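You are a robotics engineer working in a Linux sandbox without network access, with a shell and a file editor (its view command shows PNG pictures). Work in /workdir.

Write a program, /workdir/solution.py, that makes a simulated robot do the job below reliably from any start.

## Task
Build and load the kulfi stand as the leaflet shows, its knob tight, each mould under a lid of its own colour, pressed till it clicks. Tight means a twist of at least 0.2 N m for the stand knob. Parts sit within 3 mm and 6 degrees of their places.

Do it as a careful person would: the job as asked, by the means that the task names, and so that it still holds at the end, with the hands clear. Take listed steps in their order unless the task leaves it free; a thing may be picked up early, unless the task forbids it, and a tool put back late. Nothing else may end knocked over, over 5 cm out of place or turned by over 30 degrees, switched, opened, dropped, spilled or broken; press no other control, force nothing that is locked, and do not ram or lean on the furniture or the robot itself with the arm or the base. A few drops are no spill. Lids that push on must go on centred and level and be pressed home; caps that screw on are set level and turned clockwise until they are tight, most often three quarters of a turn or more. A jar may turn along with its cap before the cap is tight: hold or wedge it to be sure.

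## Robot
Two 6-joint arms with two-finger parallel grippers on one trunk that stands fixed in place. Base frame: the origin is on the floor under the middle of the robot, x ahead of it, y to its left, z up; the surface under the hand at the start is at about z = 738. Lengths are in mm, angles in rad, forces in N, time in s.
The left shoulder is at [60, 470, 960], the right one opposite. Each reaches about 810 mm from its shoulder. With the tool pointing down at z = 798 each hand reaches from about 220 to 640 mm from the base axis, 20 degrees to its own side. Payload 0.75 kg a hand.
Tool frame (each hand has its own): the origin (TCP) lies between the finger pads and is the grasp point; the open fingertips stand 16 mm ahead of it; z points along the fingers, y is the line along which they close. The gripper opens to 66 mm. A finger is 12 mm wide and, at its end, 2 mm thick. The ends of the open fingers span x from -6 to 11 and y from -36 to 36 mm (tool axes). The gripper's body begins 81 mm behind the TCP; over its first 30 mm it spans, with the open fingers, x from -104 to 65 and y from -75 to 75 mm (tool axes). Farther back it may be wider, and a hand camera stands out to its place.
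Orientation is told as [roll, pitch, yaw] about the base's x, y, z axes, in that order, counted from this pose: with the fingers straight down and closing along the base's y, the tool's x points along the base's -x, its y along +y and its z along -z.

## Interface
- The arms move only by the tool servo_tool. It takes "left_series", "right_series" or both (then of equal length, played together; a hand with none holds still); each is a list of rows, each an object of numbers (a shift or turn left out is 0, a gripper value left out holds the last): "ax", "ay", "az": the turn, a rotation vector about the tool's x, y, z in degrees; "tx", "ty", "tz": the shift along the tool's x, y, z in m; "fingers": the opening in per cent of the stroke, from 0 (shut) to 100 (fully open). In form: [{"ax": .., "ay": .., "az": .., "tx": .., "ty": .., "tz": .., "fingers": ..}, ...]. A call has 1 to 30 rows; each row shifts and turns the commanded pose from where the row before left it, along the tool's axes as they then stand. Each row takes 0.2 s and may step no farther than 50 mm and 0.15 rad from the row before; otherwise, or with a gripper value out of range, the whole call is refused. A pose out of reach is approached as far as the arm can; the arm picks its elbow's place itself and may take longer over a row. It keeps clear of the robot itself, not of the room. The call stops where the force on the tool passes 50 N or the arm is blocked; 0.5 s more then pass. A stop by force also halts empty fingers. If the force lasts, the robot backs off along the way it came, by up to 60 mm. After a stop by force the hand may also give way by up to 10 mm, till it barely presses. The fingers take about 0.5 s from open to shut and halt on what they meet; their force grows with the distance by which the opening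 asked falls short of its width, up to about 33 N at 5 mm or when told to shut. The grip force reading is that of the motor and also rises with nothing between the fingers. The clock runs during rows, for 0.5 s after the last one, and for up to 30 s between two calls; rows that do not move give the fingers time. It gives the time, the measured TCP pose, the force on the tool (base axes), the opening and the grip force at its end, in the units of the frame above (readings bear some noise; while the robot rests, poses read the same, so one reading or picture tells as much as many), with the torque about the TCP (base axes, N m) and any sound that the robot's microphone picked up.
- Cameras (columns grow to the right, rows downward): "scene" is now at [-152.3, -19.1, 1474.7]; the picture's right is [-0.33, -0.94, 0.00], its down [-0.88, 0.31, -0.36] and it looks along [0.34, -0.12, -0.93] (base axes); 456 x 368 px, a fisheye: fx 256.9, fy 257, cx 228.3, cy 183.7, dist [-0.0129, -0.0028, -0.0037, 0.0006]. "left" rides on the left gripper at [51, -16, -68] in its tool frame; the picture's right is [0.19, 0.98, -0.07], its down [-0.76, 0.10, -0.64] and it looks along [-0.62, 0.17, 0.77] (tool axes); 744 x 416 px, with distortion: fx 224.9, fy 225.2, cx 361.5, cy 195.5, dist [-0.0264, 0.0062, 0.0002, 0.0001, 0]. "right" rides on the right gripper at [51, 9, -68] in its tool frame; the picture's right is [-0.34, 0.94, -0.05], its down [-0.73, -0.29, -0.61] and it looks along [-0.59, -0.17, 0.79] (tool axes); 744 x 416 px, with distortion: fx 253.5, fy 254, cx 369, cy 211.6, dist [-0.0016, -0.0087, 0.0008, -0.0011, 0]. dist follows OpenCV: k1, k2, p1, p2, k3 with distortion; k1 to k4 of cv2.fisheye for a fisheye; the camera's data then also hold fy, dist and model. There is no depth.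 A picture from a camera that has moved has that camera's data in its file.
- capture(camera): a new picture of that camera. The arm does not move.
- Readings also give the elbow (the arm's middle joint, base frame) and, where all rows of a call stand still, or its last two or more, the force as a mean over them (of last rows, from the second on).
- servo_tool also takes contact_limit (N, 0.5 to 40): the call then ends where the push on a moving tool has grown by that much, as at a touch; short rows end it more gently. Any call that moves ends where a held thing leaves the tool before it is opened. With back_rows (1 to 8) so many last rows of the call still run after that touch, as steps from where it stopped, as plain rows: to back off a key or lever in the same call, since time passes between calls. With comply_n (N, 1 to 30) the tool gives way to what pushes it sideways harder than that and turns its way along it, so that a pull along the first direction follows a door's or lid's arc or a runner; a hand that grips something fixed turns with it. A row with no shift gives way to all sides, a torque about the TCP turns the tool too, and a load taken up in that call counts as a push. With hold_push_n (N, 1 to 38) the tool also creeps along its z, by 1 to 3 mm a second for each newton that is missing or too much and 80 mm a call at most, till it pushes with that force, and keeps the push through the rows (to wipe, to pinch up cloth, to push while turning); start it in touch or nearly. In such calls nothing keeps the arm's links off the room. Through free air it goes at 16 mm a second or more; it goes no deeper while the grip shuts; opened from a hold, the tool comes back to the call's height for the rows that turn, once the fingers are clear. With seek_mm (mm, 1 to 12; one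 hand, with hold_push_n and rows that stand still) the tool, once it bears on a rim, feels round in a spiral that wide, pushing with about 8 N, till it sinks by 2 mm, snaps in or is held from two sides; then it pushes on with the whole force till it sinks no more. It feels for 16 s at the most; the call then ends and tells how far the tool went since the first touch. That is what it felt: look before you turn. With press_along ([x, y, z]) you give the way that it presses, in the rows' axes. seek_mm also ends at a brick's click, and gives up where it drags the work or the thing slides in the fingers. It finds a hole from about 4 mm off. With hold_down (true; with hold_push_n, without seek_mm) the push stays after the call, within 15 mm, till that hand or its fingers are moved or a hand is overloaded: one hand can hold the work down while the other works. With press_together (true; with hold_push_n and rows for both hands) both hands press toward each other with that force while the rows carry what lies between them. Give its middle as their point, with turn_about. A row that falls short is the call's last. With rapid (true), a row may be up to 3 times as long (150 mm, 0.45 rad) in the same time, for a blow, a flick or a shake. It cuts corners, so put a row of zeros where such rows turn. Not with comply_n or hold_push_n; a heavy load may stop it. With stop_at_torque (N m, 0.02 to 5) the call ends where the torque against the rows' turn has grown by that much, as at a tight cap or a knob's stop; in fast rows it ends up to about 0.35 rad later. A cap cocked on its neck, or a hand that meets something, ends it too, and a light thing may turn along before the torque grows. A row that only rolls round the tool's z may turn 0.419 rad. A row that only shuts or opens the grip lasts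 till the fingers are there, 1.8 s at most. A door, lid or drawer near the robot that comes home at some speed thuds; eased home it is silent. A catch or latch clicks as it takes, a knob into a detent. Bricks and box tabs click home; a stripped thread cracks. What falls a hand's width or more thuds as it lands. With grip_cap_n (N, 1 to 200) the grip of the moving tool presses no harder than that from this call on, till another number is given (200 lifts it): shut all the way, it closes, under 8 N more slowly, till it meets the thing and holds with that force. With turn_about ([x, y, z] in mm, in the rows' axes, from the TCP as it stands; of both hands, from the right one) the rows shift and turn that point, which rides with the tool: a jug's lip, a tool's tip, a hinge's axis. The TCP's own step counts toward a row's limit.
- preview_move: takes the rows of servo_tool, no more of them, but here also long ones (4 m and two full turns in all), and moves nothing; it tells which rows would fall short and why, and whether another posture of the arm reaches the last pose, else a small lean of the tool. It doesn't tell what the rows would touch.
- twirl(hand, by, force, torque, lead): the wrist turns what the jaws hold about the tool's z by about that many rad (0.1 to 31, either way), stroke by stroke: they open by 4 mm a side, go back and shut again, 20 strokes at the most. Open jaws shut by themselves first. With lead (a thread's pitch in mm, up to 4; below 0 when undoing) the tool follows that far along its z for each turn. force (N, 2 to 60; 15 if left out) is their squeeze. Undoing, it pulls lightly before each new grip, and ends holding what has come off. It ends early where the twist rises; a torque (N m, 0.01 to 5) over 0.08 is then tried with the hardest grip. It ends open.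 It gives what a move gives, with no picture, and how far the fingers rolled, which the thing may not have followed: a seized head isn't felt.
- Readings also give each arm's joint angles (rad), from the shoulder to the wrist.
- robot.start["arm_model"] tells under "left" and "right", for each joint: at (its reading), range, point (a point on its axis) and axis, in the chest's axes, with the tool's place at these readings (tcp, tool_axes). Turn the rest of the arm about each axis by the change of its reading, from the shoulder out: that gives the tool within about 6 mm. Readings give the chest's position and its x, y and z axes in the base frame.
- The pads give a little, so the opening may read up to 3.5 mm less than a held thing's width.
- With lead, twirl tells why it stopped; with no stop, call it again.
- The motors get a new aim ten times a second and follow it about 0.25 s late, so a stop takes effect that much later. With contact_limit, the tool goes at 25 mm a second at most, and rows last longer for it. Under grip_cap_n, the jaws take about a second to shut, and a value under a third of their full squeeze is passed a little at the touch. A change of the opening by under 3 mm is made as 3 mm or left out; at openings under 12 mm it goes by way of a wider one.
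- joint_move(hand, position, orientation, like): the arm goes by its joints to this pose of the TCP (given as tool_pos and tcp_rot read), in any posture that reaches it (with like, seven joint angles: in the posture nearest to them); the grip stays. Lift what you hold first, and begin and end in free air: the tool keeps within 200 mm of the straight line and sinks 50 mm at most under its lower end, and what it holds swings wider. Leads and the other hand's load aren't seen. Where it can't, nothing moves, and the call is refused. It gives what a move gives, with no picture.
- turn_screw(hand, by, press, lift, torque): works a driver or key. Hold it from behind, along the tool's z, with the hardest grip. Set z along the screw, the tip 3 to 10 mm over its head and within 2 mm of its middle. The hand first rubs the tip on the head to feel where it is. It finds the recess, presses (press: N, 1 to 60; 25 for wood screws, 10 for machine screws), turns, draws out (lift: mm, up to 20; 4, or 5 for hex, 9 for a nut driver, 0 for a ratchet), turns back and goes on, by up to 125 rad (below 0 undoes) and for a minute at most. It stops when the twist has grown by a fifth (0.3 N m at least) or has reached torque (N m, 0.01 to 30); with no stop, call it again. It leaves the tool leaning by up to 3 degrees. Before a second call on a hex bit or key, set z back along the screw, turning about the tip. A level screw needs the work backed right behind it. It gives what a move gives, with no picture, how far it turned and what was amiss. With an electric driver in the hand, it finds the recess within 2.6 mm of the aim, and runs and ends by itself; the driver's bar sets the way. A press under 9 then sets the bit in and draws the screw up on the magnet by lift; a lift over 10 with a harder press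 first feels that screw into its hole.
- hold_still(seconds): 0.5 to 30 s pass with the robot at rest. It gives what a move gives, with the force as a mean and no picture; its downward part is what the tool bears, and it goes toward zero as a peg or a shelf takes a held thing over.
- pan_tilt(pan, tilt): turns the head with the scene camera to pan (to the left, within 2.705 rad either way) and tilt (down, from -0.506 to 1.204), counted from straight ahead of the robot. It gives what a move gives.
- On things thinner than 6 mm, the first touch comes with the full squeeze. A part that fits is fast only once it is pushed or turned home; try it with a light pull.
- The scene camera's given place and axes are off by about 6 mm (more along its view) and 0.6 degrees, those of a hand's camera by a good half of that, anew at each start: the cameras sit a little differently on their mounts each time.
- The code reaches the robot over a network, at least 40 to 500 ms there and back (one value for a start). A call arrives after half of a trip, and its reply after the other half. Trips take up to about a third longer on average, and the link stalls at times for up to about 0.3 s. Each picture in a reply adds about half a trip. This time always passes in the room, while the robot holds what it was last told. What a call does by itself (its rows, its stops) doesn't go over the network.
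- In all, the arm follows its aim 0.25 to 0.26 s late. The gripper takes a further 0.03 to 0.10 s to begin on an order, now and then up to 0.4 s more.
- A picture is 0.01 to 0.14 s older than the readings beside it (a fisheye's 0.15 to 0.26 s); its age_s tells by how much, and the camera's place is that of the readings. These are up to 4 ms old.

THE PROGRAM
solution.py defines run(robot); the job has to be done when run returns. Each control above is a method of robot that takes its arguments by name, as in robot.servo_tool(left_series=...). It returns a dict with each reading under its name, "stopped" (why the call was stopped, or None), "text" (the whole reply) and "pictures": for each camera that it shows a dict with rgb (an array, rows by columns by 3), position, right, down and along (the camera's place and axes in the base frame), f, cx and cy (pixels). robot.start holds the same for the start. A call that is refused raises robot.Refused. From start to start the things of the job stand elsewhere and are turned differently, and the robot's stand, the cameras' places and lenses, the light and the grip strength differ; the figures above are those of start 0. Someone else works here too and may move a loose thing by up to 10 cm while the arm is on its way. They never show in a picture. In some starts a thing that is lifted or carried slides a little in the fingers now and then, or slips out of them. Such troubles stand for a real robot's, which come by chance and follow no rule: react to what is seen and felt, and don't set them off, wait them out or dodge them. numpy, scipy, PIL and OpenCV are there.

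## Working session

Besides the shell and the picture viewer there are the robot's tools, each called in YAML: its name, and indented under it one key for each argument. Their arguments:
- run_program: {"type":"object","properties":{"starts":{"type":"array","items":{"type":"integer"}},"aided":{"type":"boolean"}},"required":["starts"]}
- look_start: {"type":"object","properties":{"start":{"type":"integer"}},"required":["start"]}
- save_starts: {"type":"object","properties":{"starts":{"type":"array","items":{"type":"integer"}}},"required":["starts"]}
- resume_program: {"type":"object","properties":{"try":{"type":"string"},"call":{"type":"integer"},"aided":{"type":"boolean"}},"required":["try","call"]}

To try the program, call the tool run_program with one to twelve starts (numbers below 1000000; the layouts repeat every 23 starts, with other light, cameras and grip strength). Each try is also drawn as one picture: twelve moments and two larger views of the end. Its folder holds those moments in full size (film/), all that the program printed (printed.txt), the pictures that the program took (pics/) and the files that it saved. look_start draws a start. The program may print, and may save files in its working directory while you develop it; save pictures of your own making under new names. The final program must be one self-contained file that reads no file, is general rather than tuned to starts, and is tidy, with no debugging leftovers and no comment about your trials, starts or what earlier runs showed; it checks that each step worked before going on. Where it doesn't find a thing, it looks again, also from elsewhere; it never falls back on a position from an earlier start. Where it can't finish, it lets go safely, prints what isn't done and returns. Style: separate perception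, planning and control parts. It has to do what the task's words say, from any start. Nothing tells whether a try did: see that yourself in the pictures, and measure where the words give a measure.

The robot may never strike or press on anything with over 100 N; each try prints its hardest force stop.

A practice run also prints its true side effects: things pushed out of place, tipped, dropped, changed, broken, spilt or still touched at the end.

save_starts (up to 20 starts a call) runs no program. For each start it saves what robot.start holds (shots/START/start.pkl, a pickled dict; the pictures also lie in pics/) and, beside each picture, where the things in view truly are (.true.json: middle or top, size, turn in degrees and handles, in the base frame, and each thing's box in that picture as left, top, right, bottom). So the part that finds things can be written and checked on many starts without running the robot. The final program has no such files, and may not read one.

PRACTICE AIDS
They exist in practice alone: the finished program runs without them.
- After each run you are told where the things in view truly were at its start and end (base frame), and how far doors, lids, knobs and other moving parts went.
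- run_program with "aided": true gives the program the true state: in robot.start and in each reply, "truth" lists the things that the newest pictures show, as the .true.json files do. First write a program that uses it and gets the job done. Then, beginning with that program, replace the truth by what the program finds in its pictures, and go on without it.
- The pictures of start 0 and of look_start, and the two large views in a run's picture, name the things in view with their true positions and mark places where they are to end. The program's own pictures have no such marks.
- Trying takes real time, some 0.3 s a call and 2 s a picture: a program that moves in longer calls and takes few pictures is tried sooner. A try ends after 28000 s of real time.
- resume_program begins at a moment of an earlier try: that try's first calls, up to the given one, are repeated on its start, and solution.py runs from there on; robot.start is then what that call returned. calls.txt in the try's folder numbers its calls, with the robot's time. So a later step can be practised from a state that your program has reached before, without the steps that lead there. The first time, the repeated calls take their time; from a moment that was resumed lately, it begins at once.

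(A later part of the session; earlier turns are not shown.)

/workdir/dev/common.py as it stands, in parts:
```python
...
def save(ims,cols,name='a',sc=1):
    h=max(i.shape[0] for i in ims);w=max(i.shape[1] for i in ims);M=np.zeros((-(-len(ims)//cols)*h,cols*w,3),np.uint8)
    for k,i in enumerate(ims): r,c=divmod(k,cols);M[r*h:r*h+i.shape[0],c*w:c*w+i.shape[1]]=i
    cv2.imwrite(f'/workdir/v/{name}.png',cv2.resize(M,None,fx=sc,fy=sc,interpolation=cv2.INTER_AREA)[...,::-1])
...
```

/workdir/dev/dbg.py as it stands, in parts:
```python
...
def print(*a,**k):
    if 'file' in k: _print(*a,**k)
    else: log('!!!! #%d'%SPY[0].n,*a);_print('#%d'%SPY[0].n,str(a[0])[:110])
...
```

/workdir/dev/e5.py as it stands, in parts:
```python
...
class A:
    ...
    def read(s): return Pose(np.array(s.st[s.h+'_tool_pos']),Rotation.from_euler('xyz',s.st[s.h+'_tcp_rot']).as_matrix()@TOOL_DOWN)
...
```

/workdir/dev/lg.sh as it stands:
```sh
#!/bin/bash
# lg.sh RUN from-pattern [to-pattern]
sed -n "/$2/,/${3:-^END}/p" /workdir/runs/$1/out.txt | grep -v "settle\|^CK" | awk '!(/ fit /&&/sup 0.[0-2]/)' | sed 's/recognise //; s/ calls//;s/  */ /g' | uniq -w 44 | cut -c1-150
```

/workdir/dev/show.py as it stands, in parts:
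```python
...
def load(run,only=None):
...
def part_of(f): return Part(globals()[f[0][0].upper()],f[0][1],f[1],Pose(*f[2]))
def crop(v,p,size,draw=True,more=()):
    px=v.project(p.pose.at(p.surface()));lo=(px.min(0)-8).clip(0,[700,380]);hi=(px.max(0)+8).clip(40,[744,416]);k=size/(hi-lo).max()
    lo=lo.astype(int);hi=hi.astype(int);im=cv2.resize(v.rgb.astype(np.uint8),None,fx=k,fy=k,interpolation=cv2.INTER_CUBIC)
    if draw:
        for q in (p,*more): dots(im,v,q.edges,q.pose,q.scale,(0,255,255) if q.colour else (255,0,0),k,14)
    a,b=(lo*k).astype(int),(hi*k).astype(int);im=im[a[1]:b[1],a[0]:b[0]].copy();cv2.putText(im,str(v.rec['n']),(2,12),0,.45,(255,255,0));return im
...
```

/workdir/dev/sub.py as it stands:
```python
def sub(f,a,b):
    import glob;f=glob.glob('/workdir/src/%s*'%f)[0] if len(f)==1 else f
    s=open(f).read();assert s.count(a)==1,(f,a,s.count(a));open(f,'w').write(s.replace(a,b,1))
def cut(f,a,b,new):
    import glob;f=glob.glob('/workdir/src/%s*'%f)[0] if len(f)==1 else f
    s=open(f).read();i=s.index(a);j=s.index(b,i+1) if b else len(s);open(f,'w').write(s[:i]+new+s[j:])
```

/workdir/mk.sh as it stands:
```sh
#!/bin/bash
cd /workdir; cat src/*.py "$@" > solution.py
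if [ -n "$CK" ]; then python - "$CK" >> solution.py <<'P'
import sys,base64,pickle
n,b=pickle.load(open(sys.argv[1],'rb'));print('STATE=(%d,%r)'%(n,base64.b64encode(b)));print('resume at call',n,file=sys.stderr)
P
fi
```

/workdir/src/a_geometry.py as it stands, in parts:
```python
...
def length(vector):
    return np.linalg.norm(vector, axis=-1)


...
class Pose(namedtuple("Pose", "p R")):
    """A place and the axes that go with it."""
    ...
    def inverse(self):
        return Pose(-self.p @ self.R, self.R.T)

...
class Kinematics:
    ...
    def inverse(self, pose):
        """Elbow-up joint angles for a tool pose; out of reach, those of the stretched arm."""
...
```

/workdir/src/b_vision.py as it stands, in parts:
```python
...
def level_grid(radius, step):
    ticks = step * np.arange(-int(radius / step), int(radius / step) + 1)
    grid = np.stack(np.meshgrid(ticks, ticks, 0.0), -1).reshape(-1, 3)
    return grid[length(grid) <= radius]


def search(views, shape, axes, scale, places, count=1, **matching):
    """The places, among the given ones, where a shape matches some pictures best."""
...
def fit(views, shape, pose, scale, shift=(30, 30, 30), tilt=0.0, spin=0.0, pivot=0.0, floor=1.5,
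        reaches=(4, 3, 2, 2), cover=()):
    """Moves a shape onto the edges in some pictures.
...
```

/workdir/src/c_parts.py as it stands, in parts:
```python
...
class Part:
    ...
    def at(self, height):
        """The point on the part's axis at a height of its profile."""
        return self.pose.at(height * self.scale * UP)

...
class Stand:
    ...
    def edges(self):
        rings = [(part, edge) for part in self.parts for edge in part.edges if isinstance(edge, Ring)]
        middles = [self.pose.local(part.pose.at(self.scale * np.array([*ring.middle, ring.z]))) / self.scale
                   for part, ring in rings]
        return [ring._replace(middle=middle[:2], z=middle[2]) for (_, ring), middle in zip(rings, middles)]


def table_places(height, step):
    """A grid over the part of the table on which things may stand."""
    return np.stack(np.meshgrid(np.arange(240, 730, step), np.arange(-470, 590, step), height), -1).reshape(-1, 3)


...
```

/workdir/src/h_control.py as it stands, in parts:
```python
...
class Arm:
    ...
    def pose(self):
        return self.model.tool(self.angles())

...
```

```bash
cd /workdir && dev/lg.sh 030_start103 "===== 10" "===== 13" | head -120
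```

```text
===== 10 green lid t=1046
 fit green lid [453, 456] sup 0.88 seen 1.00 p [457.9 346.5 733.7] d [-0.2 -0. -0.3] ax [-10.6 9.6]
 fit green lid [459] sup 1.00 seen 1.00 p [459.1 347.1 732.6] d [ 1.2 0.6 -1.1] ax [-16.5 7.2]
 fit green lid [453, 456, 459] sup 0.88 seen 1.00 p [458.4 346.8 733.5] d [-0.7 -0.4 0.9] ax [-13.3 10.7]
 take l 7 #466 [458.4 346.8 733.5] gap 12.5 M 0.08 Fz 6 lean 14 T ([453.0, 350.0, 747.0], 14, 729.0)
 fit find_hold green lid [470] sup 0.82 seen 0.61 p [333. 37.5 858. ] d [ 1.6 -0.2 0.2] ax [-0.7 -1.2]
 fit stand [470] sup 0.78 seen 0.26 p [321.7 15.1 731.2] d [-0.1 -0.1 0. ] ax [0.1 0.1]
 fit green mould [470] sup 0.97 seen 0.62 p [382.9 25.3 739.3] d [-0.3 0.8 0. ] ax [ 0.6 -0.4]
 peck #476 [387.2 24.7 837.4] gap 12.5 M 0.02 Fz 5
 peck #479 [383.8 26. 831.6] gap 12.5 M 0.01 Fz 3
 enter l 7 #479 [383.8 26. 831.6] gap 12.5 M 0.01 Fz 3 to [384. 24.5 837.5]
 lower l 1 #480 [385.1 24.1 831.3] gap 12.5 M -0.04 Fz 2 to [383.7 26.1 831.4]
 #489 servo_tool: heard: snap
 press l 10 #490 [381.8 25.4 829.5] gap 12.5 M -0.06 Fz 27
 done ([381.0, 25.0, 842.0], 0, 831.0) ([318.0, 17.0, 772.0], 0, 730.0)
===== 11 pink lid t=1141
 fit pink lid [497, 500] sup 0.97 seen 1.00 p [441.7 259.3 733.6] d [ 0.3 0. -0.1] ax [-12.9 -0.1]
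 fit pink lid [497, 500] sup 0.32 seen 0.43 p [544.2 223.9 737. ] d [13.3 12.2 3.3] ax [-0.1 3.1]
 fit pink lid [497, 500] sup 0.93 seen 0.19 p [545.8 226.4 734.9] d [-15.1 -12.9 1.2] ax [-2.4 -2.5]
 fit pink lid [504] sup 0.97 seen 1.00 p [441.8 259.2 734.6] d [0.1 0.9 1. ] ax [-12.3 0.6]
 fit pink lid [497, 500, 504] sup 0.95 seen 1.00 p [441.6 259.2 733.7] d [-0.2 -0. -0.9] ax [-11.7 -0.1]
 take l 6 #510 [441.6 259.2 733.7] gap 12.5 M -0.06 Fz 6 lean 9 T ([437.0, 259.0, 746.0], 12, 728.0)
 fit find_hold pink lid [514] sup 1.00 seen 0.64 p [406.6 -6.9 864.5] d [ 0.4 -0.2 -1.3] ax [-0.4 2.3]
 fit stand [514] sup 0.62 seen 0.19 p [320.9 14.3 731.2] d [-0.8 -0.8 0. ] ax [ 0.3 -0. ]
 fit pink mould [514] sup 0.94 seen 0.96 p [358.7 -34.4 740. ] d [-0.2 0.4 0. ] ax [0.2 0.7]
 peck #521 [362. -30.5 837.3] gap 12.5 M 0.02 Fz 3
 peck #525 [358.3 -31. 831.4] gap 12.5 M -0.01 Fz 1
 enter l 9 #525 [358.3 -31. 831.4] gap 12.5 M -0.01 Fz 1 to [359. -33.2 838.2]
 lower l 1 #526 [358.7 -31.7 831. ] gap 12.5 M 0.04 Fz -2 to [358.3 -31.1 831.2]
 #535 servo_tool: heard: snap
 press l 10 #536 [356.3 -31.4 828.8] gap 12.5 M 0.02 Fz 34
 done ([357.0, -33.0, 842.0], 0, 831.0) ([318.0, 17.0, 772.0], 0, 730.0)
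===== 12 yellow lid t=1245
 fit yellow lid [543, 546] sup 1.00 seen 1.00 p [483.7 154.9 736.4] d [ 1. -0.2 -0.4] ax [ 0.7 -1. ]
 fit yellow lid [543, 546] sup 0.41 seen 0.31 p [569.6 157.6 734.9] d [-12.7 2.6 -1.9] ax [11.5 -6.6]
 fit yellow lid [549] sup 1.00 seen 1.00 p [483.6 155.1 737.9] d [-0.1 0.3 1.5] ax [-2.9 1.2]
 fit yellow lid [543, 546, 549] sup 0.95 seen 1.00 p [483.8 154.9 736.4] d [ 0.2 -0.2 -1.5] ax [ 1. -1.]
 take l 6 #555 [483.8 154.9 736.4] gap 12.8 M 0.03 Fz 5 lean 1 T ([482.0, 155.0, 749.0], 0, 738.0)
 fit find_hold yellow lid [558] sup 0.91 seen 0.64 p [343.2 -21.7 855.5] d [-0.2 0. -0.1] ax [3.1 2.9]
 fit stand [558] sup 0.43 seen 0.23 p [321.3 14.7 731.2] d [0.5 0.4 0. ] ax [0.2 0.1]
!!!! #558 Fitting the yellow lid: the stand is no longer where it was.
 fit stand [563, 566] sup 0.62 seen 0.34 p [321.5 14.4 730.3] d [ 0.6 0.1 -0.9] ax [-0.1 0.1]
 fit stand [563, 566] sup 0.62 seen 0.33 p [321.4 14.4 730.3] d [-3.5 0.1 -0.9] ax [-0. 0.1]
 fit stand [563, 566] sup 0.62 seen 0.34 p [321.4 14.4 730.3] d [-1.4 0.1 -0.9] ax [-0.1 0.1]
 fit find_hold yellow lid [571] sup 0.71 seen 0.67 p [339.8 -56.1 862.2] d [ 0.6 -0.2 -0.2] ax [-4.9 4. ]
 fit stand [571] sup 0.59 seen 0.18 p [321.3 14.1 730.3] d [-0.2 -0.3 0. ] ax [ 0.1 -0.1]
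 fit yellow mould [571] sup 0.89 seen 0.73 p [295.4 -41.5 738.4] d [ 0.6 -1.3 0. ] ax [0.5 0.6]
 peck #575 [298.9 -42.3 835.9] gap 12.8 M 0.05 Fz 13
 peck #581 [298.3 -40.6 836.3] gap 12.8 M 0.02 Fz 10
 peck #587 [296.5 -38.4 832.8] gap 12.8 M 0.02 Fz 5
 enter l 14 #587 [296.5 -38.4 832.8] gap 12.8 M 0.02 Fz 5 to [296.3 -40.5 836.5]
 lower l 1 #588 [299. -40.2 831.6] gap 12.8 M 0.00 Fz 3 to [296.4 -38.5 830. ]
 #597 servo_tool: heard: snap
 press l 10 #598 [296.8 -39.6 829.7] gap 12.8 M 0.02 Fz 27
 done ([294.0, -41.0, 842.0], 0, 831.0) ([319.0, 17.0, 772.0], 0, 730.0)
===== 13 green lid t=1406
```

```bash
cd /workdir && sed -n 255,287p runs/030_start103/out.txt | cut -c1-170; cd dev; python - <<'E'
from show import *
R,M=pickle.load(open('/workdir/runs/030_start103/views.pkl','rb'))
print([r['n'] for r in R if 598<r['n']<780])
E
```

```text
===== 13 green lid t=1406
  fit recognise green lid [605, 608] sup 1.00 seen 1.00 p [550.4 325.2 735.3] d [ 0.4  0.6 -0.6] ax [1.8 0.1]
  fit recognise green lid [605, 608] sup 0.00 seen 0.19 p [492.8 227.5 736. ] d [0.3 2.9 0.1] ax [3.9 2.4]
  fit recognise green lid [605, 608] sup 0.09 seen 0.74 p [508.1 256.6 734.1] d [ 3.1  4.5 -1.8] ax [6.8 4.8]
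  fit recognise green lid [611] sup 1.00 seen 1.00 p [550.4 325.4 736.9] d [-0.   0.2  1.6] ax [-0.6 -1.1]
  fit recognise green lid [605, 608, 611] sup 1.00 seen 1.00 p [550.5 325.2 735.4] d [ 0.1 -0.2 -1.4] ax [ 1.6 -0.4]
  settle #614 tries 2 [0.24 0.16 0.79] trim [-0. -1.  2.  0.  3. -2.]
  take l 5 calls #616 [550.5 325.2 735.4] gap 12.5 M 0.02 Fz 4 lean 2 T ([548.0, 326.0, 749.0], 0, 738.0)
  fit find_hold green lid [619] sup 0.95 seen 0.58 p [310.2  33.6 863. ] d [0.6 1.3 5.2] ax [  5.5 -10.4]
  fit recognise stand [619] sup 0.61 seen 0.24 p [322.   14.3 730.3] d [0.7 0.2 0. ] ax [-0.1  0.1]
  fit recognise green mould [619] sup 0.98 seen 0.96 p [259.3   8.2 739.2] d [ 1.6 -0.8  0. ] ax [-0.2  0.9]
  settle #625 tries 4 [-0.37  0.71  2.34] trim [ 8. 13.  1.  8.  3.  3.]
   peck #626 [261.7  11.7 839.7] gap 12.5 M -0.01 Fz 11
  settle #631 tries 4 [-0.09 -2.5   6.31] trim [ 2.  5.  4.  2. -1.  0.]
   peck #632 [259.3   7.3 845.5] gap 12.5 M 0.05 Fz 17
  settle #637 tries 4 [ 0.52 -1.4   4.79] trim [ 3.  2.  3. -3. -1.  5.]
   peck #638 [259.7  10.5 839.3] gap 12.5 M 0.02 Fz 9
  settle #640 tries 1 [ 0.07 -1.17  5.95] trim [ 3.  2.  3. -3. -1.  5.]
   peck #641 [260.5   9.9 842.4] gap 12.5 M 0.04 Fz 13
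  settle #644 tries 2 [ 0.67 -0.72  3.14] trim [ 3.  4.  1. -2.  1.  3.]
   peck #645 [259.9  10.5 839.8] gap 12.5 M 0.01 Fz 7
  settle #650 tries 4 [ 0.65 -0.37  3.46] trim [ 3.  5.  1. -0. -2.  1.]
   peck #651 [258.8  10.9 837.5] gap 12.5 M -0.02 Fz 7
  settle #656 tries 4 [-0.33 -3.57  6.02] trim [ 9.  9.  8. -0. -5.  9.]
   peck #657 [260.9   7.8 845. ] gap 12.5 M 0.06 Fz 24
  settle #662 tries 4 [ 0.27 -0.25  3.96] trim [ 5. 10. -2. -1. -4.  2.]
   peck #663 [259.6  12.  837. ] gap 12.5 M 0.00 Fz 9
  enter l 42 calls #663 [259.6  12.  837. ] gap 12.5 M 0.00 Fz 9 to [258.8   9.8 837.4]
  lower l 1 calls #664 [261.6   8.6 836.9] gap 12.5 M 0.05 Fz 15 to [259.7  11.9 833.6]
   #673 servo_tool: heard: snap
  press l 10 calls #674 [255.7  18.7 833.2] gap 12.8 M -0.02 Fz 27
  done ([252.0, 21.0, 839.0], 19, 819.0) ([322.0, 15.0, 772.0], 0, 730.0)
CK 14 678 t=1581
[605, 608, 611, 619, 681, 684, 687, 690, 693, 696, 699, 702, 705, 708, 711, 714, 724, 750, 753, 756, 765, 770, 773, 776, 779]
```

```bash
cd /workdir/dev && python show.py 030_start103 370 3 619f 619rf 571f 558f >/dev/null; python - <<'E'
from show import *
V,M=load('030_start103',[619,571,558,514,470,724])
ims=[]
for n,v in V.items():
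    f=[f for f in v.rec['fits'] if f[0] and f[0][0]=='lid'][0]
    ims.append(crop(v,part_of(f),400))
save(ims,3)
E
```

```text
(no output)
```

View /workdir/v/a.png

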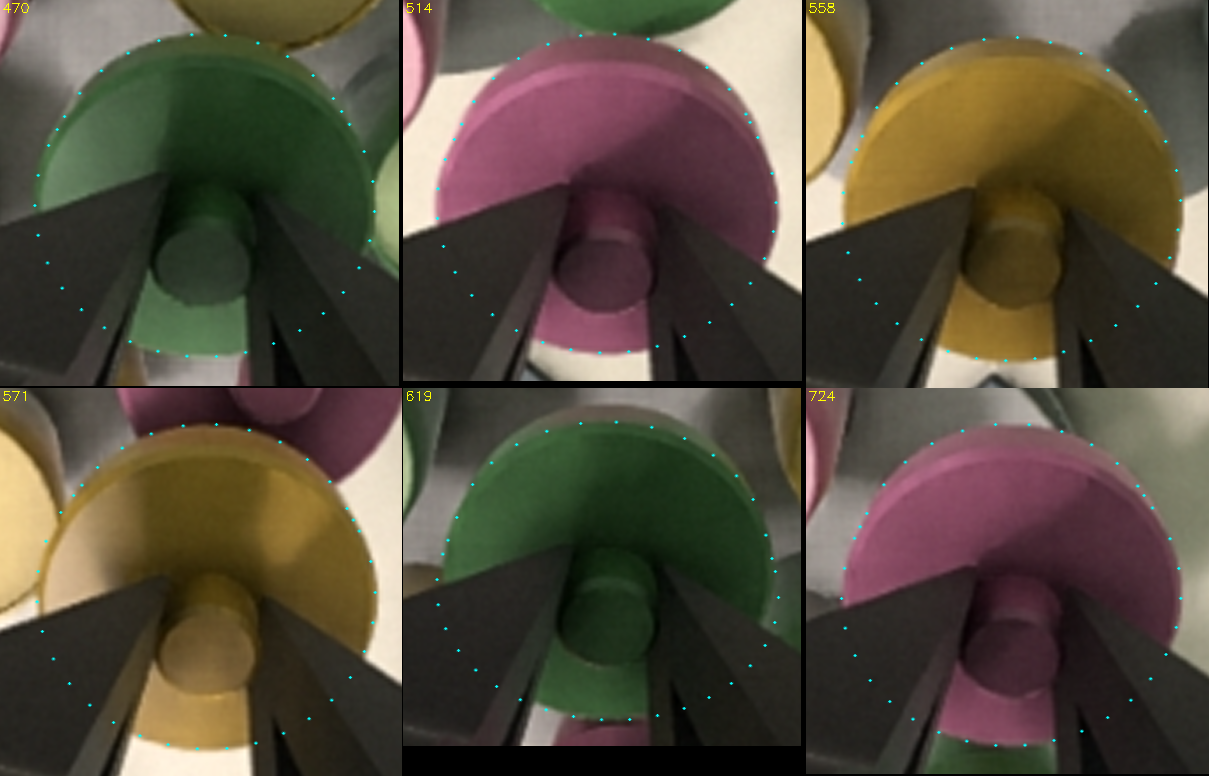

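```bash
cd /workdir && grep -H "find_hold" runs/030_*/out.txt | sed 's/runs.030_start//; s/.out.txt: *fit find_hold//; s/p \[[^]]*\]//; s/  */ /g' | cut -c1-110
```

```text
100 tube [108] sup 0.90 seen 0.72 d [-0.7 -0.1 1.2] ax [-0.2 -0.4]
100 disc [148] sup 0.86 seen 0.60 d [-0.1 -0.1 0.4] ax [0.1 0.1]
100 knob [181] sup 0.65 seen 0.62 d [-0. 0.5 0.2] ax [-0. -0.]
100 green mould [303] sup 0.94 seen 0.66 d [ 0.2 -0.2 0.8] ax [-0.3 0.6]
100 pink mould [332] sup 0.88 seen 0.69 d [0.6 0.6 0.5] ax [ 0.5 -0.1]
100 pink mould [345] sup 0.88 seen 0.69 d [-0.4 -0.1 0. ] ax [0.3 0. ]
100 pink mould [358] sup 0.88 seen 0.69 d [-0.4 -0.2 -0. ] ax [ 0.3 -0.2]
100 pink mould [371] sup 0.85 seen 0.69 d [-0.3 -0. 0.1] ax [0.4 0. ]
100 pink mould [384] sup 0.85 seen 0.69 d [-0.2 0.1 -0. ] ax [ 0.2 -0.4]
100 pink mould [397] sup 0.88 seen 0.69 d [-0.3 -0.5 -0.1] ax [ 0.3 -0. ]
100 pink mould [410] sup 0.91 seen 0.69 d [-0.4 0.2 0.1] ax [ 0.3 -0.2]
100 pink mould [423] sup 0.85 seen 0.69 d [-0.2 -0.2 0. ] ax [ 0.1 -0. ]
100 pink mould [426] sup 0.88 seen 0.69 d [-0.2 -0.4 -0. ] ax [ 0.5 -0.3]
101 tube [117] sup 0.91 seen 0.72 d [-1.4 0.1 1.2] ax [-0.3 -0.2]
101 disc [157] sup 0.82 seen 0.62 d [-0.1 0.6 -0. ] ax [-0.4 -0. ]
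101 knob [194] sup 0.77 seen 0.58 d [ 0.4 -0.9 0.2] ax [0. 0.1]
101 pink mould [322] sup 0.94 seen 0.66 d [ 0.4 -0.6 0.4] ax [-0. -0.7]
101 yellow mould [350] sup 0.79 seen 0.68 d [-1.8 -2.9 1.1] ax [1.6 2.4]
101 green mould [378] sup 0.78 seen 0.74 d [ 1.7 0.8 -0.2] ax [-0.3 -0.1]
101 pink mould [404] sup 0.91 seen 0.71 d [ 1. -1.6 0.8] ax [-0.6 1.8]
101 yellow mould [433] sup 0.79 seen 0.68 d [-0.3 -0.3 0.6] ax [ 1. -0.]
101 green mould [462] sup 0.89 seen 0.71 d [-0.3 0.5 1.5] ax [0.5 0.3]
101 pink lid [492] sup 0.91 seen 0.64 d [-0.8 -0.7 0.5] ax [-1.1 -0.4]
101 yellow lid [537] sup 0.79 seen 0.67 d [ 1.1 -0.9 -1.8] ax [-2.3 3.9]
101 green lid [578] sup 0.77 seen 0.61 d [ 0.6 0. -0.2] ax [-1.8 2.6]
101 pink lid [622] sup 0.91 seen 0.64 d [ 0.8 0.6 -0.4] ax [-1.1 -0. ]
101 yellow lid [666] sup 0.87 seen 0.64 d [ 0.5 0.2 -0.6] ax [-1.9 0.7]
101 yellow lid [679] sup 0.95 seen 0.61 d [ 0. -0.3 -0.6] ax [1.5 2. ]
101 yellow lid [692] sup 0.86 seen 0.61 d [-0. 0.1 0.2] ax [ 0.3 -0.8]
101 yellow lid [695] sup 0.87 seen 0.64 d [0.3 0.3 0.3] ax [-1.1 -0.5]
101 yellow lid [727] sup 0.79 seen 0.67 d [ 0.5 0. -0.9] ax [-1.8 1.8]
102 tube [110] sup 0.98 seen 0.71 d [-0.8 0.2 0.5] ax [-0.5 -0. ]
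102 disc [150] sup 0.73 seen 0.57 d [-0.8 0.4 -0.3] ax [0.4 0.3]
102 knob [187] sup 0.78 seen 0.62 d [ 0.8 -1.2 0.1] ax [0.1 0.1]
102 pink mould [282] sup 0.79 seen 0.69 d [ 0.2 -1.3 0.6] ax [-0.7 1. ]
102 pink mould [295] sup 0.79 seen 0.69 d [-0.2 0. 0.1] ax [ 0.5 -0.2]
102 pink mould [308] sup 0.76 seen 0.69 d [ 0.4 -0.1 -0.1] ax [ 0.3 -0.3]
102 pink mould [321] sup 0.79 seen 0.69 d [-0.2 0.5 0.2] ax [ 0.5 -0.5]
102 pink mould [334] sup 0.82 seen 0.67 d [-0.2 0.2 0.1] ax [ 0.4 -0.3]
102 pink mould [347] sup 0.76 seen 0.69 d [0.1 0.1 0. ] ax [ 0.2 -0.2]
102 pink mould [360] sup 0.76 seen 0.69 d [-0. -0. 0.] ax [ 0.3 -0.3]
102 pink mould [373] sup 0.79 seen 0.69 d [-0.1 0.3 0.1] ax [ 0.3 -0.4]
103 tube [109] sup 0.98 seen 0.70 d [-1.3 0.1 0.6] ax [-0.2 -0.1]
103 disc [146] sup 0.54 seen 0.48 d [-1.2 0.7 -0.2] ax [0.3 0.2]
103 knob [181] sup 0.86 seen 0.59 d [ 0.2 -1. 0.1] ax [ 0.1 -0.1]
103 green mould [289] sup 0.91 seen 0.68 d [-0. 0.2 1.2] ax [-0.2 0.3]
103 pink mould [320] sup 0.91 seen 0.67 d [0.1 0.6 1.2] ax [-0.1 0.5]
103 yellow mould [349] sup 0.74 seen 0.68 d [-1.3 0.5 0.5] ax [ 1.1 -0.4]
103 green mould [379] sup 0.97 seen 0.67 d [ 0.5 -0.1 1. ] ax [-0.3 0.3]
103 pink mould [407] sup 0.94 seen 0.73 d [ 0.8 -0.9 1.3] ax [0.3 0.1]
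103 yellow mould [438] sup 0.74 seen 0.69 d [-0.4 1.8 1.3] ax [ 0.2 -0.5]
103 green lid [470] sup 0.82 seen 0.61 d [ 1.6 -0.2 0.2] ax [-0.7 -1.2]
103 pink lid [514] sup 1.00 seen 0.64 d [ 0.4 -0.2 -1.3] ax [-0.4 2.3]
103 yellow lid [558] sup 0.91 seen 0.64 d [-0.2 0. -0.1] ax [3.1 2.9]
103 yellow lid [571] sup 0.71 seen 0.67 d [ 0.6 -0.2 -0.2] ax [-4.9 4. ]
103 green lid [619] sup 0.95 seen 0.58 d [0.6 1.3 5.2] ax [ 5.5 -10.4]
103 pink lid [724] sup 1.00 seen 0.64 d [ 2. 0.2 -0.5] ax [1.2 2.4]
103 yellow lid [765] sup 0.91 seen 0.64 d [ 0.2 0.2 -0.7] ax [-0.2 1.1]
103 yellow lid [916] sup 0.92 seen 0.67 d [ 0.7 0.2 -1. ] ax [-2. 0.3]
103 yellow lid [966] sup 0.78 seen 0.64 d [-1. -0.7 1.9] ax [ 4.2 -1.9]
103 yellow lid [1117] sup 0.90 seen 0.58 d [-0.3 0.9 1.7] ax [ 3. -2.6]
103 yellow lid [1168] sup 0.78 seen 0.64 d [-0.9 -0.9 1. ] ax [2.6 2.8]
103 yellow lid [1247] sup 0.87 seen 0.64 d [-0.2 -0.1 1.3] ax [6.5 1. ]
105 tube [120] sup 0.94 seen 0.68 d [-0.3 -0.2 0.7] ax [-0.1 -0.3]
105 disc [160] sup 0.71 seen 0.47 d [-1.9 0.7 0.1] ax [0.1 0.1]
105 knob [200] sup 0.52 seen 0.62 d [ 0. -1.9 0.2] ax [-0. 0.3]
105 green mould [302] sup 0.90 seen 0.63 d [ 1.4 -1.6 0.5] ax [-0.5 1.1]
105 yellow mould [331] sup 0.79 seen 0.68 d [ 0.1 -0. 1.3] ax [1.1 0.1]
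105 pink mould [363] sup 0.88 seen 0.67 d [-0.5 0.9 1. ] ax [-0.4 -0.1]
105 green mould [396] sup 0.68 seen 0.71 d [-0.3 -2.4 0.9] ax [0.8 2.5]
105 yellow mould [426] sup 0.62 seen 0.68 d [-0.1 1.3 0.7] ax [-0.1 -0.5]
105 pink mould [471] sup 0.78 seen 0.67 d [-3.4 3.2 2.6] ax [ 0.5 -1.4]
105 green lid [500] sup 0.96 seen 0.64 d [ 0.8 -0.4 -0.9] ax [0.4 0.9]
105 yellow lid [539] sup 0.96 seen 0.67 d [ 0.3 0.6 -1. ] ax [-0.4 1.8]
105 pink lid [578] sup 1.00 seen 0.67 d [0.4 1.2 0.1] ax [ 0.4 -1.1]
105 green lid [640] sup 0.92 seen 0.67 d [ 0.4 0.6 -0.1] ax [-0.9 1.8]
105 yellow lid [679] sup 1.00 seen 0.64 d [ 1.1 1.2 -0.4] ax [-0.2 0.8]
105 pink lid [715] sup 0.96 seen 0.67 d [ 0.4 0.2 -0.3] ax [0.1 0.4]
105 pink lid [728] sup 1.00 seen 0.67 d [-0.1 0.1 0.3] ax [ 0.9 -0.1]
105 pink lid [741] sup 1.00 seen 0.67 d [-0. 0. 0.1] ax [ 0.2 -0.4]
105 pink lid [744] sup 0.96 seen 0.67 d [ 0.5 0.1 -0.6] ax [-1.9 0.3]
105 pink lid [776] sup 1.00 seen 0.67 d [-0.6 0.3 -0.2] ax [0.4 0.7]
105 pink lid [789] sup 1.00 seen 0.67 d [-0.2 -0.1 0.1] ax [0.9 0.4]
105 pink lid [802] sup 1.00 seen 0.67 d [-0.1 0.1 0.2] ax [ 0.2 -0.9]
105 pink lid [805] sup 0.96 seen 0.67 d [ 0.7 -0. -0.8] ax [-2.7 1. ]
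105 pink lid [835] sup 0.96 seen 0.67 d [-1.2 0.4 -0.1] ax [0.4 0.3]
105 pink lid [848] sup 1.00 seen 0.67 d [-0.2 0. 0.2] ax [ 0.1 -0.2]
105 pink lid [851] sup 0.96 seen 0.67 d [ 0.5 0.1 -0.5] ax [-2. -0.1]
18 tube [110] sup 0.85 seen 0.69 d [-0.7 0.1 0.4] ax [-0.3 -0. ]
18 disc [149] sup 0.80 seen 0.45 d [-0.5 0.9 -0. ] ax [0.2 0.1]
18 knob [186] sup 0.88 seen 0.66 d [ 0.4 -0.4 0.2] ax [0.1 0.4]
18 pink mould [328] sup 0.82 seen 0.67 d [0.9 0.2 0.2] ax [-0.6 0.3]
18 green mould [357] sup 0.85 seen 0.68 d [0.1 0.4 0.6] ax [ 0. -0.2]
18 yellow mould [385] sup 0.82 seen 0.69 d [-0.8 0.7 0.5] ax [ 0.1 -0.4]
18 pink mould [415] sup 0.88 seen 0.68 d [0.6 0.6 0.8] ax [ 0.1 -0.2]
18 green mould [445] sup 0.88 seen 0.67 d [-0.1 -0.2 0.7] ax [-0.1 0.7]
18 yellow mould [473] sup 0.76 seen 0.66 d [-0.3 -0.7 0.4] ax [-0.2 1.2]
18 pink lid [504] sup 0.96 seen 0.69 d [ 0.2 0.6 -0.9] ax [-0.1 0.9]
18 green lid [549] sup 0.88 seen 0.72 d [-0.2 -1.1 -1.2] ax [-1.8 1.9]
18 yellow lid [590] sup 0.92 seen 0.72 d [ 0.2 0.1 -1.1] ax [-0.5 1. ]
18 pink lid [641] sup 0.84 seen 0.69 d [-0.9 0.1 -0.3] ax [ 0.2 -0.2]
18 green lid [680] sup 0.92 seen 0.67 d [ 0.5 0.2 -0. ] ax [-0.2 1.4]
18 yellow lid [736] sup 0.92 seen 0.67 d [-0.3 0.4 -0.4] ax [0.1 0.5]
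```

```bash
cd /workdir && grep -n "=====\|!!!!" runs/030_start101/out.txt | cut -c1-120 | tail -22; awk '/#738/{f=1} f' runs/030_start101/out.txt | grep -v settle | head -24 | cut -c1-220;  grep -B14 "#738 servo" runs/030_start101/out.txt | cut -c1-170
```

```text
54:===== 3 knob t=370
77:!!!! #252 Fitting the knob: the knob is gone.
97:===== 4 pink mould t=638
113:===== 5 yellow mould t=695
129:===== 6 green mould t=751
145:===== 7 pink mould t=808
161:===== 8 yellow mould t=864
177:===== 9 green mould t=919
193:===== 10 pink lid t=976
214:===== 11 yellow lid t=1064
235:===== 12 green lid t=1148
258:===== 13 pink lid t=1233
281:===== 14 yellow lid t=1323
294:!!!! #666 Fitting the yellow lid: the stand is no longer where it was.
303:!!!! #679 Fitting the yellow lid: the stand is no longer where it was.
312:!!!! #692 Fitting the yellow lid: the stand is no longer where it was.
330:!!!! #727 Fitting the yellow lid: the stand is no longer where it was.
335:!!!! #738 Fitting the yellow lid: stopped in row 9 (left hand): the held thing left the tool; the commanded pose is 
352:!!!! #779 Fitting the yellow lid: the fingers missed the yellow lid.
363:!!!! #805 Fitting the yellow lid: the fingers missed the yellow lid.
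374:!!!! #829 Fitting the yellow lid: the fingers missed the yellow lid.
375:!!!! #829 STOP the yellow lid could not be fitted
   #738 servo_tool: heard: thud / stopped in row 9 (left hand): the held thing left the tool; the commanded pose is now the measured one
!!!! #738 Fitting the yellow lid: stopped in row 9 (left hand): the held thing left the tool; the commanded pose is now the measured one.
  fit recognise stand [745, 748] sup 0.54 seen 0.35 p [307.9  10.1 744. ] d [ 1.3  1.9 -0.8] ax [0.1 0. ]
  fit recognise stand [745, 748] sup 0.54 seen 0.35 p [307.9  10.1 744. ] d [-0.7 -0.1 -0.8] ax [0.1 0. ]
  fit recognise stand [745, 748] sup 0.54 seen 0.35 p [307.8  10.3 744.3] d [ 1.7  2.5 -0.5] ax [ 0.1 -0.1]
  fit recognise yellow lid [751, 754] sup 0.00 seen 0.00 p [347.1 209.9 745. ] d [0. 0. 0.] ax [0. 0.]
  fit recognise yellow lid [751, 754] sup 0.00 seen 0.10 p [319.6 224.9 745. ] d [0. 0. 0.] ax [0. 0.]
  fit recognise yellow lid [751, 754] sup 0.23 seen 0.61 p [372.3 238.8 744.3] d [ 2.7  8.9 -0.7] ax [14.8  6.3]
  fit recognise yellow lid [757, 760] sup 0.90 seen 1.00 p [452.8 441.5 752.5] d [-4.4 -0.9  3.6] ax [ 3.9 -2.3]
  fit recognise yellow lid [757, 760] sup 1.00 seen 0.01 p [514.4 357.3 749.1] d [-0.2 -2.6  0.1] ax [-0.1 -0.3]
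  fit recognise yellow lid [757, 760] sup 0.00 seen 0.00 p [234.6 249.9 749. ] d [0. 0. 0.] ax [0. 0.]
  fit recognise yellow lid [763, 766] sup 0.72 seen 1.00 p [451.3 440.8 755.4] d [-1.4 -0.8  2.9] ax [ 1.6 -1.8]
  fit recognise yellow lid [763, 766] sup 0.00 seen 0.00 p [365.3 361.5 752.5] d [0. 0. 0.] ax [ 3.9 -2.3]
  fit recognise yellow lid [763, 766] sup 0.00 seen 0.01 p [347.8 386.5 752.5] d [0. 0. 0.] ax [ 3.9 -2.3]
  fit recognise yellow lid [769] sup 0.83 seen 1.00 p [449.7 440.4 761.2] d [-2.6 -0.3  5.8] ax [13.2 -5.5]
  fit recognise yellow lid [763, 766, 769] sup 0.65 seen 1.00 p [451.3 440.4 756.1] d [ 2.5  1.  -5.1] ax [2.2 0.4]
  take l 10 calls #779 [455.9 439.5 833.8] gap 65.8 M -0.05 Fz -7 lean 2 T ([451.0, 439.0, 757.0], 180, 747.0)
!!!! #779 Fitting the yellow lid: the fingers missed the yellow lid.
  fit recognise stand [782, 785] sup 0.54 seen 0.35 p [307.7  10.2 744.4] d [-0.2  0.1  0.5] ax [0.1 0. ]
  fit recognise stand [782, 785] sup 0.53 seen 0.35 p [307.8  10.2 744.4] d [-0.2 -1.9  0.4] ax [0.1 0. ]
  fit recognise stand [782, 785] sup 0.56 seen 0.35 p [307.8  10.2 744.5] d [-0.2  0.1  0.5] ax [0.1 0. ]
  fit recognise yellow lid [788, 791] sup 0.78 seen 1.00 p [451.1 440.6 755.8] d [-0.2  0.2 -0.3] ax [ 2.  -1.5]
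  fit recognise yellow lid [788, 791] sup 0.00 seen 0.00 p [363.8 360.4 756.1] d [0. 0. 0.] ax [2.2 0.4]
  fit recognise yellow lid [788, 791] sup 0.00 seen 0.04 p [346.3 385.4 756.1] d [0. 0. 0.] ax [2.2 0.4]
  fit recognise yellow lid [712, 715] sup 0.00 seen 0.00 p [262.5 272.5 745. ] d [0. 0. 0.] ax [0. 0.]
  fit recognise yellow lid [718] sup 0.92 seen 1.00 p [302.2 157.2 745.5] d [ 0.  -0.2  0.2] ax [ 7.5 -5.1]
  fit recognise yellow lid [712, 715, 718] sup 0.90 seen 1.00 p [302.2 157.3 745.2] d [ 0.1  0.  -0.3] ax [ 2.1 -2. ]
  settle #722 tries 3 [ 0.05 -0.79  0.91] trim [-0.  3.  3.  2.  4. -1.]
  take l 6 calls #724 [302.2 157.3 745.2] gap 11.5 M 0.13 Fz 5 lean 3 T ([304.0, 155.0, 757.0], 0, 747.0)
  fit find_hold yellow lid [727] sup 0.79 seen 0.67 p [356.   98.3 866.1] d [ 0.5  0.  -0.9] ax [-1.8  1.8]
  fit recognise stand [727] sup 0.34 seen 0.25 p [308.3   9.9 744.4] d [ 0.4 -0.4  0. ] ax [0.  0.1]
  fit recognise stand [727] sup 0.34 seen 0.24 p [308.3  10.  744.4] d [0.3 1.7 0. ] ax [0.1 0. ]
  fit recognise stand [727] sup 0.28 seen 0.22 p [309.2   4.4 744.4] d [-1.3 -0.9  0. ] ax [0.1 0.1]
  fit recognise stand [727] sup 0.24 seen 0.25 p [305.3  10.2 744.4] d [ 1.3 -0.2  0. ] ax [-0. -0.]
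!!!! #727 Fitting the yellow lid: the stand is no longer where it was.
  fit recognise stand [732, 735] sup 0.57 seen 0.34 p [308.6  10.3 744.8] d [0.6 2.  0.3] ax [-0.1 -0.2]
  fit recognise stand [732, 735] sup 0.57 seen 0.34 p [308.6  10.3 744.8] d [-1.4 -0.   0.4] ax [-0.1 -0.1]
  fit recognise stand [732, 735] sup 0.57 seen 0.34 p [308.6  10.3 744.8] d [-1.4 -0.   0.3] ax [-0.1 -0.2]
   #738 servo_tool: heard: thud / stopped in row 9 (left hand): the held thing left the tool; the commanded pose is now the measured one
```

```bash
cd /workdir
dev/lg.sh 030_start100 "===== 3" "===== 4" | grep -v " fit "; dev/lg.sh 030_start101 "===== 3" "===== 4" | grep -v " fit "; dev/lg.sh 030_start18 "===== 3" "===== 4" | grep -v " fit "; tail -5 runs/030_start102/out.txt | cut -c1-200
```

```text
===== 3 knob t=358
 take r 5 #177 [ 509.1 -295.6 746.5] gap 26.0 M -0.02 Fz 3 lean 0 T ([504.0, -298.0, 759.0], 0, 747.0)
 peck #186 [316.9 31.4 821.7] gap 26.0 M 0.00 Fz 7
 peck #192 [316.7 32.7 817. ] gap 26.0 M 0.01 Fz 6
 enter r 11 #192 [316.7 32.7 817. ] gap 26.0 M 0.01 Fz 6 to [318.1 33.5 820.8]
 lower r 1 #193 [316.7 33. 816.9] gap 26.0 M -0.01 Fz 3 to [316.7 32.7 816.8]
 regrip r 5 #201 [314.8 31.9 816. ] gap 26.4 M 0.01 Fz -1
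 regrip r 5 #209 [316.1 32.2 818.5] gap 26.4 M 0.06 Fz 0
 regrip r 5 #217 [315.2 31.6 816.9] gap 26.4 M 0.00 Fz 0
 regrip r 5 #225 [316. 32. 816.8] gap 26.4 M 0.00 Fz 1
 regrip r 5 #233 [317. 31.6 816.3] gap 26.0 M 0.05 Fz 0
 regrip r 5 #241 [317.6 34.5 822.1] gap 0.0 M 0.01 Fz -0
 screw r 48 #241 [317.6 34.5 822.1] gap 0.0 M 0.01 Fz -0
!!!! #245 Fitting the knob: the knob is gone.
 take l 5 #268 [313.8 24.7 809.8] gap 26.4 M 0.00 Fz 5 lean 0 T ([312.0, 23.0, 824.0], 0, 811.0)
 #271 servo_tool: stopped in row 12 (left hand): the torque grew by the amount asked; the commanded pose is now the measured one
 tighten l 6 #277 [312.3 26. 809.2] gap 26.4 M 0.47 Fz 8
 screw l 9 #277 [312.3 26. 809.2] gap 26.4 M 0.47 Fz 8
 done ([310.0, 24.0, 824.0], 0, 811.0) ([310.0, 24.0, 780.0], 0, 739.0)
===== 4 green mould t=629
===== 3 knob t=370
 take r 7 #190 [ 377.2 -229.2 752.1] gap 24.5 M 0.04 Fz 5 lean 0 T ([378.0, -231.0, 766.0], 0, 754.0)
 peck #196 [307.8 13.5 823.3] gap 24.5 M 0.06 Fz 7
 peck #199 [306. 17.7 819. ] gap 24.5 M -0.02 Fz 4
 enter r 5 #199 [306. 17.7 819. ] gap 24.5 M -0.02 Fz 4 to [307.3 17.3 823.5]
 lower r 1 #200 [306.3 18.1 818.8] gap 24.5 M -0.06 Fz 16 to [306. 17.7 818.6]
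 regrip r 5 #208 [305.6 17.7 819.6] gap 24.5 M -0.05 Fz 2
 regrip r 5 #216 [306.1 17.2 819. ] gap 24.5 M 0.00 Fz -0
 regrip r 5 #224 [305.4 15.5 816.9] gap 24.5 M -0.04 Fz -1
 regrip r 5 #232 [306.2 16.6 819. ] gap 24.5 M -0.05 Fz 1
 regrip r 5 #240 [306.2 15.5 818.3] gap 24.1 M 0.08 Fz -0
 regrip r 5 #248 [307.4 18.2 824.1] gap 0.0 M -0.03 Fz 0
 screw r 48 #248 [307.4 18.2 824.1] gap 0.0 M -0.03 Fz 0
!!!! #252 Fitting the knob: the knob is gone.
 take l 4 #274 [305.4 11.7 813.1] gap 24.5 M 0.01 Fz 8 lean 0 T ([307.0, 10.0, 827.0], 0, 815.0)
 regrip l 5 #282 [306. 8.5 815.2] gap 24.1 M -0.08 Fz 1
 #285 servo_tool: stopped in row 17 (left hand): the torque grew by the amount asked; the commanded pose is now the measured one
 tighten l 11 #296 [306.8 14.7 814.2] gap 24.5 M 0.37 Fz 10
 screw l 22 #296 [306.8 14.7 814.2] gap 24.5 M 0.37 Fz 10
 done ([307.0, 11.0, 827.0], 0, 814.0) ([307.0, 11.0, 786.0], 0, 747.0)
===== 4 pink mould t=638
===== 3 knob t=376
 take r 6 #182 [ 472.5 -255.7 755.4] gap 28.3 M 0.04 Fz 5 lean 0 T ([477.0, -259.0, 770.0], 0, 757.0)
 peck #188 [325.9 21.7 837. ] gap 28.3 M -0.02 Fz 7
 peck #194 [323.3 25.1 836.3] gap 28.3 M 0.00 Fz 3
 peck #200 [323.5 25.9 833.3] gap 28.3 M 0.06 Fz 6
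 enter r 14 #200 [323.5 25.9 833.3] gap 28.3 M 0.06 Fz 6 to [324.4 24.2 836.9]
 lower r 1 #201 [323.8 26.2 833.1] gap 28.3 M -0.02 Fz 19 to [323.5 25.9 831.7]
 regrip r 5 #209 [318.8 25.2 830.2] gap 28.3 M 0.01 Fz -6
 regrip r 5 #217 [321.1 26.1 833.2] gap 28.3 M -0.06 Fz -1
 regrip r 5 #225 [321.1 26.8 832.4] gap 28.1 M -0.02 Fz -2
 regrip r 5 #233 [322.3 26.1 830.4] gap 28.2 M -0.03 Fz 3
 regrip r 5 #241 [322.8 24.7 831.4] gap 28.1 M -0.04 Fz 0
 regrip r 5 #249 [322.6 27.4 832.7] gap 27.0 M -0.04 Fz 0
 #252 servo_tool: stopped in row 6 (right hand): the held thing left the tool; the commanded pose is now the measured one
 screw r 51 #252 [334.4 17.5 831.9] gap 0.0 M -0.02 Fz 2
!!!! #256 Fitting the knob: stopped in row 6 (right hand): the held thing left the tool; the commanded pose is now the measured one.
 take l 4 #278 [315.5 23.4 826.7] gap 28.3 M -0.02 Fz 8 lean 0 T ([322.0, 20.0, 841.0], 0, 827.0)
 regrip l 5 #286 [315.5 23.2 826.6] gap 28.3 M 0.03 Fz 1
 regrip l 5 #294 [315.7 22.5 826.4] gap 28.3 M -0.09 Fz -0
 #297 servo_tool: stopped in row 3 (left hand): the torque grew by the amount asked; the commanded pose is now the measured one
 tighten l 3 #300 [315.5 22.9 826.5] gap 28.3 M 0.43 Fz 4
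 screw l 22 #300 [315.5 22.9 826.5] gap 28.3 M 0.43 Fz 4
 done ([322.0, 20.0, 840.0], 0, 826.0) ([322.0, 20.0, 793.0], 0, 748.0)
===== 4 pink mould t=709
  fit recognise stand [373] sup 0.78 seen 0.09 p [319.1  22.2 745.3] d [ 6.   2.2 -0. ] ax [0. 0.]
  fit recognise stand [373] sup 0.41 seen 0.07 p [305.3  20.5 745.3] d [-1.3  1.   0. ] ax [0. 0.]
!!!! #373 Fitting the pink mould: the stand is no longer where it was.
!!!! #373 STOP the pink mould could not be fitted
END t=960 real 957
```

```bash
cd /workdir/dev && cat common.py && python - <<'E'
from sub import *
cut('c','''        rings = [(part, edge) for part in self.parts''','''

def table_places''','''        """The rings of its parts, less those that a later part covers."""
        rings = []
        for part in self.parts:
            place = self.pose.inverse() @ part.pose
            place = Pose(place.p / self.scale, place.R)
            rings = [ring for ring in rings if length(place.p[:2] - ring.middle) + ring.radius > part.radius / self.scale + 4]
            for ring in (edge for edge in part.edges if isinstance(edge, Ring)):
                *middle, z = place.at([*ring.middle, ring.z])
                rings.append(ring._replace(middle=middle, z=z))
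        return rings
''')
E
cat > ck.py <<'E'
from show import *
import io,common
class Un(pickle.Unpickler):
    def persistent_load(s,k): return None if k=='robot' else getattr(common,k)
def ck(run,k): return Un(io.BytesIO(pickle.load(open(f'/workdir/runs/{run}/ck_{k}.pkl','rb'))[1])).load()[0]
def steps(run):
    import re
    return {int(m[1]):int(m[2]) for m in re.finditer(r'^CK (\d+) (\d+)',open(f'/workdir/runs/{run}/out.txt').read(),re.M)}
E
cat > t13.py <<'E'
from ck import *
import re
for run in sys.argv[1:]:
    S=steps(run);txt=open(f'/workdir/runs/{run}/out.txt').read();out=[]
    groups=list(dict.fromkeys(re.findall(r'recognise stand \[([\d, ]+)\]',txt)));groups=[eval('['+g+']') for g in groups]
    V,M=load(run,sum(groups,[])[:70]);cnt=Counter()
    for g in groups:
        if g[-1] not in V: break
        k=max(k for k in S if S[k]<g[0])
        if k<3 or cnt[k,len(g)]>0: continue
        cnt[k,len(g)]+=1
        b=ck(run,k).bench;st=b.stand;views=[V[n] for n in g]
        held=[part_of(f) for f in views[0].rec['fits'][:1] if len(g)==1 and f[0][0]!='base']
        m=search(views,st.edges,st.pose.R,st.scale,st.pose.p+level_grid(25,2.5),1,blur=1.6,hidden=0.2)[0]
        f=fit(views,st.edges,m.pose,st.scale,(8,8,5*(len(g)>1)),.002,.2,3.5,reaches=(6,4,3,2,2),cover=b.parts+held)
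        out.append('%d%s:%.2f/%.2f/%.0f'%(k,'L'*(len(g)>1),f.support,f.seen,length(f.pose.p-st.pose.p)))
    print(run,*out)
E
cd .. ; ./mk.sh; cd dev; python t13.py 030_start{100,101,102,103,105,18}
```

```text
import pickle,sys,glob,time
exec(''.join(open(f).read() for f in sorted(glob.glob('/workdir/src/*.py'))))
exec(open('/workdir/dev/e6.py').read().split('def run')[0])
np.set_printoptions(suppress=True,linewidth=220,precision=2)
def dots(im,view,shape,pose,u,col,k=1,r=10):
    for p in view.project(pose.at(outline(view,shape,pose,u).points)): cv2.circle(im,tuple((((p+.5)*k-.5)*16).clip(-1e5,1e5).astype(int).tolist()),r,col,-1,cv2.LINE_AA,4)
def save(ims,cols,name='a',sc=1):
    h=max(i.shape[0] for i in ims);w=max(i.shape[1] for i in ims);M=np.zeros((-(-len(ims)//cols)*h,cols*w,3),np.uint8)
    for k,i in enumerate(ims): r,c=divmod(k,cols);M[r*h:r*h+i.shape[0],c*w:c*w+i.shape[1]]=i
    cv2.imwrite(f'/workdir/v/{name}.png',cv2.resize(M,None,fx=sc,fy=sc,interpolation=cv2.INTER_AREA)[...,::-1])
def surveys(only=None):
    for s in only or (3,4,6,8,9,12,14,15,17,19,21,23):
        st,T,log=pickle.load(open(f'/workdir/runs/011_start{s}/log.pkl','rb'));yield s,st,true_parts(T),log
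def surveyed(only=None):
    C=pickle.load(open('/workdir/dev/surv.pkl','rb'))
    for s,st,P,log in surveys(only):
        head,M,parts,X=C[s];parts=[Part(globals()[k.upper()],*a) for k,*a in parts]
        for p in P: p.pose=X.inverse()@p.pose
        yield s,head.view(log[0][1]),[M[c].view(p,66) for c,p,r in log[1:]],M,parts,P
import io
class Un(pickle.Unpickler):
    def persistent_load(s,k): return None if k=='robot' else globals()[k]
def ck(run,name): return Un(io.BytesIO(pickle.load(open(glob.glob(f'/workdir/runs/{run}*/ck_{name}.pkl')[0],'rb'))[1])).load()
030_start100 3:0.88/0.61/0 3L:0.82/0.78/10 4:0.90/0.43/0 5:0.87/0.16/0 5L:0.80/0.81/2
030_start101 3:0.92/0.74/0 3L:0.90/0.86/7 4:0.86/0.33/0 5:0.89/0.54/0 6:0.89/0.58/0 7:0.85/0.45/0 8:0.91/0.48/1 9:0.76/0.45/1 10:0.73/0.34/1 11:0.63/0.30/1 12:0.76/0.40/0 13:0.65/0.36/0 14:0.35/0.49/1 14L:0.59/0.68/1
030_start102 3:0.91/0.62/0 3L:0.27/0.76/3 4:0.79/0.13/0 4L:0.71/0.83/1
030_start103 3:0.80/0.60/0 3L:0.14/0.82/15 4:0.60/0.43/1 5:0.69/0.28/0 6:0.78/0.57/1 7:0.74/0.52/0 8:0.62/0.50/1 9:0.75/0.51/0 10:0.85/0.44/0 11:0.64/0.36/1 12:0.47/0.43/1 12L:0.55/0.67/1 13:0.62/0.49/1 14L:0.53/0.62/4 14:0.62/0.29/4 15:0.39/0.52/1 15L:0.38/0.52/2
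030_start105 3:0.90/0.58/1 3L:0.35/0.77/10 4:0.85/0.39/1 5:0.79/0.42/0 6:0.69/0.49/1 7:0.68/0.46/1 8:0.91/0.45/0 9L:0.76/0.76/1 9:0.70/0.35/0 10:0.74/0.42/1 11:0.73/0.26/1 12:0.65/0.38/0 13:0.84/0.46/0 14:0.55/0.38/1 15:0.48/0.50/0 15L:0.52/0.61/1
030_start18 3:0.94/0.55/1 3L:0.37/0.88/9 4:0.88/0.20/0 5:0.89/0.24/1 6:0.78/0.44/0 7:0.81/0.46/1 8:0.76/0.43/0 9:0.79/0.39/0 10:0.62/0.29/1 11:0.64/0.22/2 12:0.67/0.27/1 13:0.69/0.43/1 14:0.59/0.34/1 15:0.51/0.38/0
```

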